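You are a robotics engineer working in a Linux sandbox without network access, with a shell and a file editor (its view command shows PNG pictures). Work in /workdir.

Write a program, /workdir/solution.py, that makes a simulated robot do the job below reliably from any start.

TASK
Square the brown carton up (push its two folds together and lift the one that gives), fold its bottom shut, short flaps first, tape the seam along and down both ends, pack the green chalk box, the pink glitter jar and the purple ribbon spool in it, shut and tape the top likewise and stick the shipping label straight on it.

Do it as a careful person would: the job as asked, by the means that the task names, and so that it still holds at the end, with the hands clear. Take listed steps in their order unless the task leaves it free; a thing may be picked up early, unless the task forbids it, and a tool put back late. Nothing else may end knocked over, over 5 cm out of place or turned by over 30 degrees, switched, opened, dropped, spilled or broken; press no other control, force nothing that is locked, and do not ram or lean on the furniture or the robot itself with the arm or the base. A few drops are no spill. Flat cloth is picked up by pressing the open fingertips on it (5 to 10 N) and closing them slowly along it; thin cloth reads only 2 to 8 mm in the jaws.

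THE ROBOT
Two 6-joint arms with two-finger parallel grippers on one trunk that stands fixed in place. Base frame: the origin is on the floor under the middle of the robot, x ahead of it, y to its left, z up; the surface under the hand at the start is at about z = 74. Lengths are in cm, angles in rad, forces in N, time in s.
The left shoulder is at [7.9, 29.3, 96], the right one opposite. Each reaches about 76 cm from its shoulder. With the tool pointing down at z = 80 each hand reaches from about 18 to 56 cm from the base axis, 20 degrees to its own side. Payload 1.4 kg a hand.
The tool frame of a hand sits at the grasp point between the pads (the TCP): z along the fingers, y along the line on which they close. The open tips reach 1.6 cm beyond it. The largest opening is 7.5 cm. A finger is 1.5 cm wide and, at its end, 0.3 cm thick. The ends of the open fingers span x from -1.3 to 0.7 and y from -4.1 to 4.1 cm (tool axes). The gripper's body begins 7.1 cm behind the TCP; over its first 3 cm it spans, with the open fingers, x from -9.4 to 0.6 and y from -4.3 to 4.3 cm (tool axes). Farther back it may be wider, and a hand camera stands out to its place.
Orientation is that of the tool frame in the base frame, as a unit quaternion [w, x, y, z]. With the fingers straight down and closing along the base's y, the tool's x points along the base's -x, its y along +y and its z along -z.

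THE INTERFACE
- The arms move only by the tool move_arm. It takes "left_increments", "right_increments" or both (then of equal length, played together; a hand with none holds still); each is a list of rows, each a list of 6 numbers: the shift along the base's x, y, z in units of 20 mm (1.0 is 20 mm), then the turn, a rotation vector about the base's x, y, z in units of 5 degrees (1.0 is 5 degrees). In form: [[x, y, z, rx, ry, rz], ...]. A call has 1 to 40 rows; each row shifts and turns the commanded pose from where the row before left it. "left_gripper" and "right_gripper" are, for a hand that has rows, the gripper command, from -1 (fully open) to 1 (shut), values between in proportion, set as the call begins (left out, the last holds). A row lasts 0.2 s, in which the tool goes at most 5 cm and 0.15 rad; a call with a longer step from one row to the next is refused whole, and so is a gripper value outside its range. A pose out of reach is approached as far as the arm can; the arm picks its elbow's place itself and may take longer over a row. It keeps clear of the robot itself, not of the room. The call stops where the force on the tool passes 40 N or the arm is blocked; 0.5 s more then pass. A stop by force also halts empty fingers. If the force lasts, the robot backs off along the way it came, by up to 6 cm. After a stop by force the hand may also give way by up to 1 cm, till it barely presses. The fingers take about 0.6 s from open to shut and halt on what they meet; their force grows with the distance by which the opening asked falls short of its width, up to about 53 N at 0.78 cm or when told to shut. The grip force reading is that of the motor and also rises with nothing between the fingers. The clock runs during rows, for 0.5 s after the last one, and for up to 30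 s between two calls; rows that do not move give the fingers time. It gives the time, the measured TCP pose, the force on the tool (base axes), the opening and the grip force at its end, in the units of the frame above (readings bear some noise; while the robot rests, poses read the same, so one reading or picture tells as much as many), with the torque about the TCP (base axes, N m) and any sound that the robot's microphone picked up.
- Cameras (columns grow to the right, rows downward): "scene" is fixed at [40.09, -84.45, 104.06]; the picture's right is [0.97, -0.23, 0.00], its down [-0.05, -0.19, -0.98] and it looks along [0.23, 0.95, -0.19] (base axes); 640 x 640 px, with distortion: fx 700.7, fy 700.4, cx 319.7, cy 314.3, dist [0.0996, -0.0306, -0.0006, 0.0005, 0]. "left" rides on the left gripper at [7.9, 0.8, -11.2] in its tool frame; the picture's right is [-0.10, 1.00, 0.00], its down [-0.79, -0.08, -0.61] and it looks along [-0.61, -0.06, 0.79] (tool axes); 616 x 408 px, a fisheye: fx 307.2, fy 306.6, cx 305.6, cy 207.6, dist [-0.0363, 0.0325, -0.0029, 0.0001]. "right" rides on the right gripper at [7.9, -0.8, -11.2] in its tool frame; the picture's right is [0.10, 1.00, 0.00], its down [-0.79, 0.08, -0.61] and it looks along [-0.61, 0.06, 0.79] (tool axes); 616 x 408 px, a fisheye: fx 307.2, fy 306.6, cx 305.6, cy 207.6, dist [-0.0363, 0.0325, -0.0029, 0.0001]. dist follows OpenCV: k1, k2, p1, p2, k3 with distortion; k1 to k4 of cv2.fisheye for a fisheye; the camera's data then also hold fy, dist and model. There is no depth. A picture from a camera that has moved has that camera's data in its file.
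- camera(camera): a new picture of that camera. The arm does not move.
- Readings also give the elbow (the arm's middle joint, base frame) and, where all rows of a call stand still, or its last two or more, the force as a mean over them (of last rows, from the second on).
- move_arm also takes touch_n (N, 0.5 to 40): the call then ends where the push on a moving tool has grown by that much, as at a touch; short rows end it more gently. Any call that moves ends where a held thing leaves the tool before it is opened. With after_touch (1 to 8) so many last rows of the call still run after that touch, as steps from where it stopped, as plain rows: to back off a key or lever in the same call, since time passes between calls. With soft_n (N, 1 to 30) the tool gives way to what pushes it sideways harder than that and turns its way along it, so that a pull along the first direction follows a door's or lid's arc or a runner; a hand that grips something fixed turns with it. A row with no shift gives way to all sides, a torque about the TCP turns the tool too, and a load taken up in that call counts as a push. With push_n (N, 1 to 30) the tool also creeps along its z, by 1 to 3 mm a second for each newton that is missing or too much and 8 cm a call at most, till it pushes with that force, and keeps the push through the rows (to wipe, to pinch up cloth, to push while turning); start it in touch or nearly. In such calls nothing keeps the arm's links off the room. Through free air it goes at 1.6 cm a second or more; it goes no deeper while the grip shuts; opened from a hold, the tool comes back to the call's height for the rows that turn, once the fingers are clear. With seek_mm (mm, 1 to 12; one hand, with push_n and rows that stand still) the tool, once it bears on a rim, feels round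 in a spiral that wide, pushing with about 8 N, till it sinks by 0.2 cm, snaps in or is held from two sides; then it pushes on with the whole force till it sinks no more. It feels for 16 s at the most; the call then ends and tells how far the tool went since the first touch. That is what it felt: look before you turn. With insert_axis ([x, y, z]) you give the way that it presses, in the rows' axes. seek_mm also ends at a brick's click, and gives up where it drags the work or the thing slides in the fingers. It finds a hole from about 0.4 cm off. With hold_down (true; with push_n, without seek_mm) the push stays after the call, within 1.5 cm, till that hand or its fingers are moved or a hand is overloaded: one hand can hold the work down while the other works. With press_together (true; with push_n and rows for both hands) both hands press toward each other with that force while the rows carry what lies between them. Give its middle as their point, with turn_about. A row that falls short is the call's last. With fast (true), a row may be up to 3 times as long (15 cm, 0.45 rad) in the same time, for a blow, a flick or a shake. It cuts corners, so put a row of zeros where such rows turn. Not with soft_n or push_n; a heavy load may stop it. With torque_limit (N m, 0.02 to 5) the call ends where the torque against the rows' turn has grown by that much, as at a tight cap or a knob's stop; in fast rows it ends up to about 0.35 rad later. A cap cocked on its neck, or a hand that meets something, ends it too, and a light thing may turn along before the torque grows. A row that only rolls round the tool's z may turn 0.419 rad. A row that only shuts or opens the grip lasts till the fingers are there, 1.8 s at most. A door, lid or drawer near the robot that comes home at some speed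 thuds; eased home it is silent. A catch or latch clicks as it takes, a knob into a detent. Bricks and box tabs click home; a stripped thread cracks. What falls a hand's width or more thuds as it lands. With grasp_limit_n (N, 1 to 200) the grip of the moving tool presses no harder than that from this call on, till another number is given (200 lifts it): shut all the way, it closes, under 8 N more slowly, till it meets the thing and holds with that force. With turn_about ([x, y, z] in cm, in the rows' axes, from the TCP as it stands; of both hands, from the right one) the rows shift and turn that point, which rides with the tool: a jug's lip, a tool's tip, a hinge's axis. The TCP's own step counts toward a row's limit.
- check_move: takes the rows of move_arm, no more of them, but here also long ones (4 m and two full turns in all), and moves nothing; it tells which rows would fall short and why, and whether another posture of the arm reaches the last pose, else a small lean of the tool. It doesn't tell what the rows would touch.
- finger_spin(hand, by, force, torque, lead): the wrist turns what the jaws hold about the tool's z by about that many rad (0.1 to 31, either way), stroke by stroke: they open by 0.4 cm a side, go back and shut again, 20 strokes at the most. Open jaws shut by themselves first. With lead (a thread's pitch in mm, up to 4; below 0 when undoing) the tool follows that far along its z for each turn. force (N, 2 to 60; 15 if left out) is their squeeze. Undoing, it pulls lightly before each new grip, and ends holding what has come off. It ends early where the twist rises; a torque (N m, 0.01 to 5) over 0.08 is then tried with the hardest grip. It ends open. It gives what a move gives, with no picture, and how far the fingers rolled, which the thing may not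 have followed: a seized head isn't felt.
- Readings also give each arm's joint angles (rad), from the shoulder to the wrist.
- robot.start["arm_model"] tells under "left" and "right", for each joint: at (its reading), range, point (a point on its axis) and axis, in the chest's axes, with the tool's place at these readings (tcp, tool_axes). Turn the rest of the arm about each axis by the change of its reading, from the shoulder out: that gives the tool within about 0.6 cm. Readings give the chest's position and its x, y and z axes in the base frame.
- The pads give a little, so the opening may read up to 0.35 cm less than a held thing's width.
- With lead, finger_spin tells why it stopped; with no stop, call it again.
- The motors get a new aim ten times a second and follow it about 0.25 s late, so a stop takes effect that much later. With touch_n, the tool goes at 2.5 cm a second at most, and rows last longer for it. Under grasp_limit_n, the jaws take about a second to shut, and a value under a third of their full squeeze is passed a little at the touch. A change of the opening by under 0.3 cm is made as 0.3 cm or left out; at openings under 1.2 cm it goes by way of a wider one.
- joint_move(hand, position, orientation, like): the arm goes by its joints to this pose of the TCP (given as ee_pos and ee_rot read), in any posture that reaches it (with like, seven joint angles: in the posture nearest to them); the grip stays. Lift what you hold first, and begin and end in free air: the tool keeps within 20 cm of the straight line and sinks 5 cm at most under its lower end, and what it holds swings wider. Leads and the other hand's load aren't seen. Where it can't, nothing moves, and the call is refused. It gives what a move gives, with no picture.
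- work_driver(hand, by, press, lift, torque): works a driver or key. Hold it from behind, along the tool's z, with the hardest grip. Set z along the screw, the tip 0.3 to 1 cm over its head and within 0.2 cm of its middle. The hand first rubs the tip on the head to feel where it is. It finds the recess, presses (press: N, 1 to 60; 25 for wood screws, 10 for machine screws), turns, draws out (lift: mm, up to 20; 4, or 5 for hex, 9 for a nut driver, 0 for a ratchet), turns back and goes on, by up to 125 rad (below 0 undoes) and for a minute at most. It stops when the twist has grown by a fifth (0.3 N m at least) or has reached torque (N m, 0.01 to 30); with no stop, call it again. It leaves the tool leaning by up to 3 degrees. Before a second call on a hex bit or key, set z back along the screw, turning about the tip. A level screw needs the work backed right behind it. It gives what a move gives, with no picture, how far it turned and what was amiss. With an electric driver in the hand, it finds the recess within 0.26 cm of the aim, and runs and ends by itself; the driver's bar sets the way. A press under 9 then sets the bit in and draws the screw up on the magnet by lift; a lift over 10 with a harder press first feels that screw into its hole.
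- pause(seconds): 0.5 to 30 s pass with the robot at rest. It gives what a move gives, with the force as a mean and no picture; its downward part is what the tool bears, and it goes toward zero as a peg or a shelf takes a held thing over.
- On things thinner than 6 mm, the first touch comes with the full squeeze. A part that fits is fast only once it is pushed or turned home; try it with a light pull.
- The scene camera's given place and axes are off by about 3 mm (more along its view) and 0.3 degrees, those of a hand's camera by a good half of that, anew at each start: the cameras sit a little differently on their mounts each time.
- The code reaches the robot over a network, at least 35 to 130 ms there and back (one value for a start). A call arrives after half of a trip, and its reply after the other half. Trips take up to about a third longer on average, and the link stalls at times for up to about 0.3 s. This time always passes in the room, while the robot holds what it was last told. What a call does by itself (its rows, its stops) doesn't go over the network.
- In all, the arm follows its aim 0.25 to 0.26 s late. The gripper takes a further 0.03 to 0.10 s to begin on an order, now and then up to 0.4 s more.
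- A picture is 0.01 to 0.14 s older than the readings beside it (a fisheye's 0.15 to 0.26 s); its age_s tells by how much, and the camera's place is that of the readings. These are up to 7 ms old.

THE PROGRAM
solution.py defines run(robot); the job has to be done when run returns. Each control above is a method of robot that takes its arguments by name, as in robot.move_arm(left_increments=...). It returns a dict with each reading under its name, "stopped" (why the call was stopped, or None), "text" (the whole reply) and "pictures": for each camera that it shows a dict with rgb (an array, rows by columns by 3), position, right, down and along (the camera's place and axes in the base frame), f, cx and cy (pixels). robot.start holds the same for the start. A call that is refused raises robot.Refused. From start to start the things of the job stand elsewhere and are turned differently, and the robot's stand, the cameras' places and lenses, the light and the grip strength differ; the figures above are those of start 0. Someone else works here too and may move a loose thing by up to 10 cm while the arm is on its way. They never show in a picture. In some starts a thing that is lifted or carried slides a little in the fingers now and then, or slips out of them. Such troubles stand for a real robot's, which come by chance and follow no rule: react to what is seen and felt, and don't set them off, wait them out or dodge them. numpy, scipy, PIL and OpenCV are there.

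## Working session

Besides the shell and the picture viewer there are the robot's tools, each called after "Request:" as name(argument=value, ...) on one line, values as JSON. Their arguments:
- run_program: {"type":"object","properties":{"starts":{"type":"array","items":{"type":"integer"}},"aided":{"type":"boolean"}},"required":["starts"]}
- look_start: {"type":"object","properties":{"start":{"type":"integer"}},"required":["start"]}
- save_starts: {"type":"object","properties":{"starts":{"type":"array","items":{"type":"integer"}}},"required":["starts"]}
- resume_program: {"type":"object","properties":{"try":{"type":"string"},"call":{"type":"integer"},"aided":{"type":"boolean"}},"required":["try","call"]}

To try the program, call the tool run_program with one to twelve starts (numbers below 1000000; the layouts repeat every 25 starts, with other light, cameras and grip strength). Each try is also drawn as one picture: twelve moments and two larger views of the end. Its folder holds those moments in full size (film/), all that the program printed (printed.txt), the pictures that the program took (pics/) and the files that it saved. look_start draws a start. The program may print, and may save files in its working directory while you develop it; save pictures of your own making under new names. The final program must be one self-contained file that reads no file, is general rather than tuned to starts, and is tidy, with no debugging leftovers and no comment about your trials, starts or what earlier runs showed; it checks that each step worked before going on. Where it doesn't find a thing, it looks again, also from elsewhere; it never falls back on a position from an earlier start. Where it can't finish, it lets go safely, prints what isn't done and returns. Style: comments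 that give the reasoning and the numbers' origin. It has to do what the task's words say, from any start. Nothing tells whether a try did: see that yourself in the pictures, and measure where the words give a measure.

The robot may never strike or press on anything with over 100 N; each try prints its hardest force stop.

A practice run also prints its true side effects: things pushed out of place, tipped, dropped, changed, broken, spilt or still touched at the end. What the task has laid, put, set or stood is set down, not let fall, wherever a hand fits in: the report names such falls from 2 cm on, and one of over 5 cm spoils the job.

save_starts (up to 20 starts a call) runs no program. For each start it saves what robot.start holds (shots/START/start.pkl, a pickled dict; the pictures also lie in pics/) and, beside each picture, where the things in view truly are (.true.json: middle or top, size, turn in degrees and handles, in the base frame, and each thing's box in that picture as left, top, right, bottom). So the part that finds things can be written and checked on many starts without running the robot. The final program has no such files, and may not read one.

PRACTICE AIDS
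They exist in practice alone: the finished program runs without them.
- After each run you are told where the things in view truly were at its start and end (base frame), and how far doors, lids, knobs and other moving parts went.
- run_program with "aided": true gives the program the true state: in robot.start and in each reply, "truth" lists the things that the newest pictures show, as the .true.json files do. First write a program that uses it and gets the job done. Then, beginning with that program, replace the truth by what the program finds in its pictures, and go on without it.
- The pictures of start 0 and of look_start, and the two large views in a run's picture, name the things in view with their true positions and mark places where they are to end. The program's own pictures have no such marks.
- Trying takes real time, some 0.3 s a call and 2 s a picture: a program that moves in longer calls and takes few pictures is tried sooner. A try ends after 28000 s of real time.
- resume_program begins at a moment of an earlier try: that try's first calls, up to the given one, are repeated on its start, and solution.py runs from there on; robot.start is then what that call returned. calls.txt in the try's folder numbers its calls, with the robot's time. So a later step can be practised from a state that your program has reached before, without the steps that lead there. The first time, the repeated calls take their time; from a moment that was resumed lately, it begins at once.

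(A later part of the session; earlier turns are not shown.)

```bash
cd /workdir && ./final.py; wc -l solution.py src/*
```

```text
undefined set()
unused set()
attrs never read set()
2830 lines; 0 over 120
  2830 solution.py
   144 src/00_head.py
   299 src/10_arm.py
   185 src/15_room.py
   139 src/20_view.py
   132 src/22_fit.py
   104 src/25_shapes.py
   142 src/28_look.py
   141 src/30_calib.py
   124 src/35_carton.py
   198 src/38_square.py
   159 src/40_box.py
   163 src/50_flaps.py
   243 src/60_tape.py
   117 src/70_pack.py
   144 src/75_label.py
   199 src/80_plan.py
   241 src/90_main.py
   152 src/dev.py
  5856 total
```

```bash
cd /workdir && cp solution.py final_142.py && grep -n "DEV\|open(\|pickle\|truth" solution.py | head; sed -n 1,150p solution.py
```

```text
"""Square, tape, pack, seal and label a shipping carton with two soft arms.

The arms' readings are some degrees off and their force readings are mostly friction. So both
arms are first calibrated on the flat carton's outline; from then on a push is made by
commanding the give that it takes, and a touch is told by how far the tool lags. Every thing
is found by fitting its shape to the pictures, and looked at again after each move.

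Lengths are in cm and forces in N. Joint angles are in rad, all other angles in degrees.
The steps of the job are listed in STEPS, at the end.
"""
from contextlib import suppress
from copy import copy
from itertools import islice, product

import cv2
import numpy as np
from scipy.ndimage import gaussian_filter, map_coordinates, maximum_filter, uniform_filter
from scipy.optimize import least_squares, minimize
from scipy.spatial.distance import cdist
from scipy.spatial.transform import Rotation

TABLE = 74.0  # height of the work top, cm
SIDES = {"left": 1, "right": -1}  # the sign of y on each arm's side
OTHER = {"left": "right", "right": "left"}


class Trouble(Exception):
    """A step did not work."""


class NoWay(Trouble):
    """An arm cannot get to a pose from where it is."""


class Halted(Trouble):
    """The robot ended a move early: it met something, or lost what it held."""


# ---------------------------------------------------------------- geometry

def vec(*values):
    return np.array(values, float)


X, Y, Z = np.eye(3)
NO_PUSH = np.zeros(3)
DOWN = np.diag([-1.0, 1.0, -1.0])  # fingers down, closing along the base's y


def unit(v):
    v = np.asarray(v, float)
    return v / np.linalg.norm(v)


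def exp(v):
    """Rotation matrix of a rotation vector (rad)."""
    return cv2.Rodrigues(np.asarray(v, float).copy())[0]


def log(R):
    return Rotation.from_matrix(R).as_rotvec()


def rot(axis, degrees):
    return exp(unit(axis) * np.radians(degrees))


def sind(degrees):
    return np.sin(np.radians(degrees))


def cosd(degrees):
    return np.cos(np.radians(degrees))


def heading(v):
    return np.degrees(np.arctan2(v[1], v[0]))


def wrap(degrees, period=360.0):
    return (degrees + period / 2) % period - period / 2


def axes(z, x=None, y=None):
    """Tool orientation with the fingers along z, and x (or y) as near as can be to the one given."""
    z = unit(z)
    if x is not None:
        x = unit(x - z * (x @ z))
        return np.column_stack([x, np.cross(z, x), z])
    y = unit(y - z * (y @ z))
    return np.column_stack([np.cross(y, z), y, z])


class Pose:
    """A frame: origin p and axes R (columns). a @ b chains frames; a(points) maps points."""

    def __init__(self, p=(0, 0, 0), R=np.eye(3)):
        self.p, self.R = np.array(p, float), np.array(R, float)

    def __matmul__(self, other):
        return Pose(self(other.p), self.R @ other.R)

    def __call__(self, points):
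        return np.asarray(points, float) @ self.R.T + self.p

    def __add__(self, shift):
        return Pose(self.p + shift, self.R)

    def inv(self):
        return Pose(-self.R.T @ self.p, self.R.T)

    def turned(self, R, about):
        return Pose(about + R @ (self.p - about), R @ self.R)

    def toward(self, other, t):
        return Pose(self.p + t * (other.p - self.p), exp(t * log(other.R @ self.R.T)) @ self.R)


TIP = vec(-0.1, 0, 1.6)  # middle of the shut fingertips in the tool frame


def tip_at(point, R, tip=TIP):
    """The tool pose that has its fingertips (or another point of it) at point."""
    return Pose(point - R @ tip, R)


def aslant(bearing, lean):
    """Tool axes with the fingers down and the camera's side toward bearing; the hand leans that
    way by lean degrees."""
    out = rot(Z, bearing) @ X
    return axes(-out * sind(lean) - Z * cosd(lean), x=out)


def flat(x, y, yaw, z=TABLE):
    return Pose((x, y, z), rot(Z, yaw))


def numbers_of(pose):
    """x, y and heading of a level frame."""
    return vec(*pose.p[:2], heading(pose.R[:, 0]))


def alike(a, b, cm, degrees):
    return np.linalg.norm(a.p - b.p) < cm and np.degrees(np.linalg.norm(log(a.R @ b.R.T))) < degrees


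# ---------------------------------------------------------------- the arms
# Link lengths and joint ranges are those of robot.start["arm_model"], reduced to
# the six joints that move: turret, shoulder, elbow, wrist pitch, wrist swing, roll.
```

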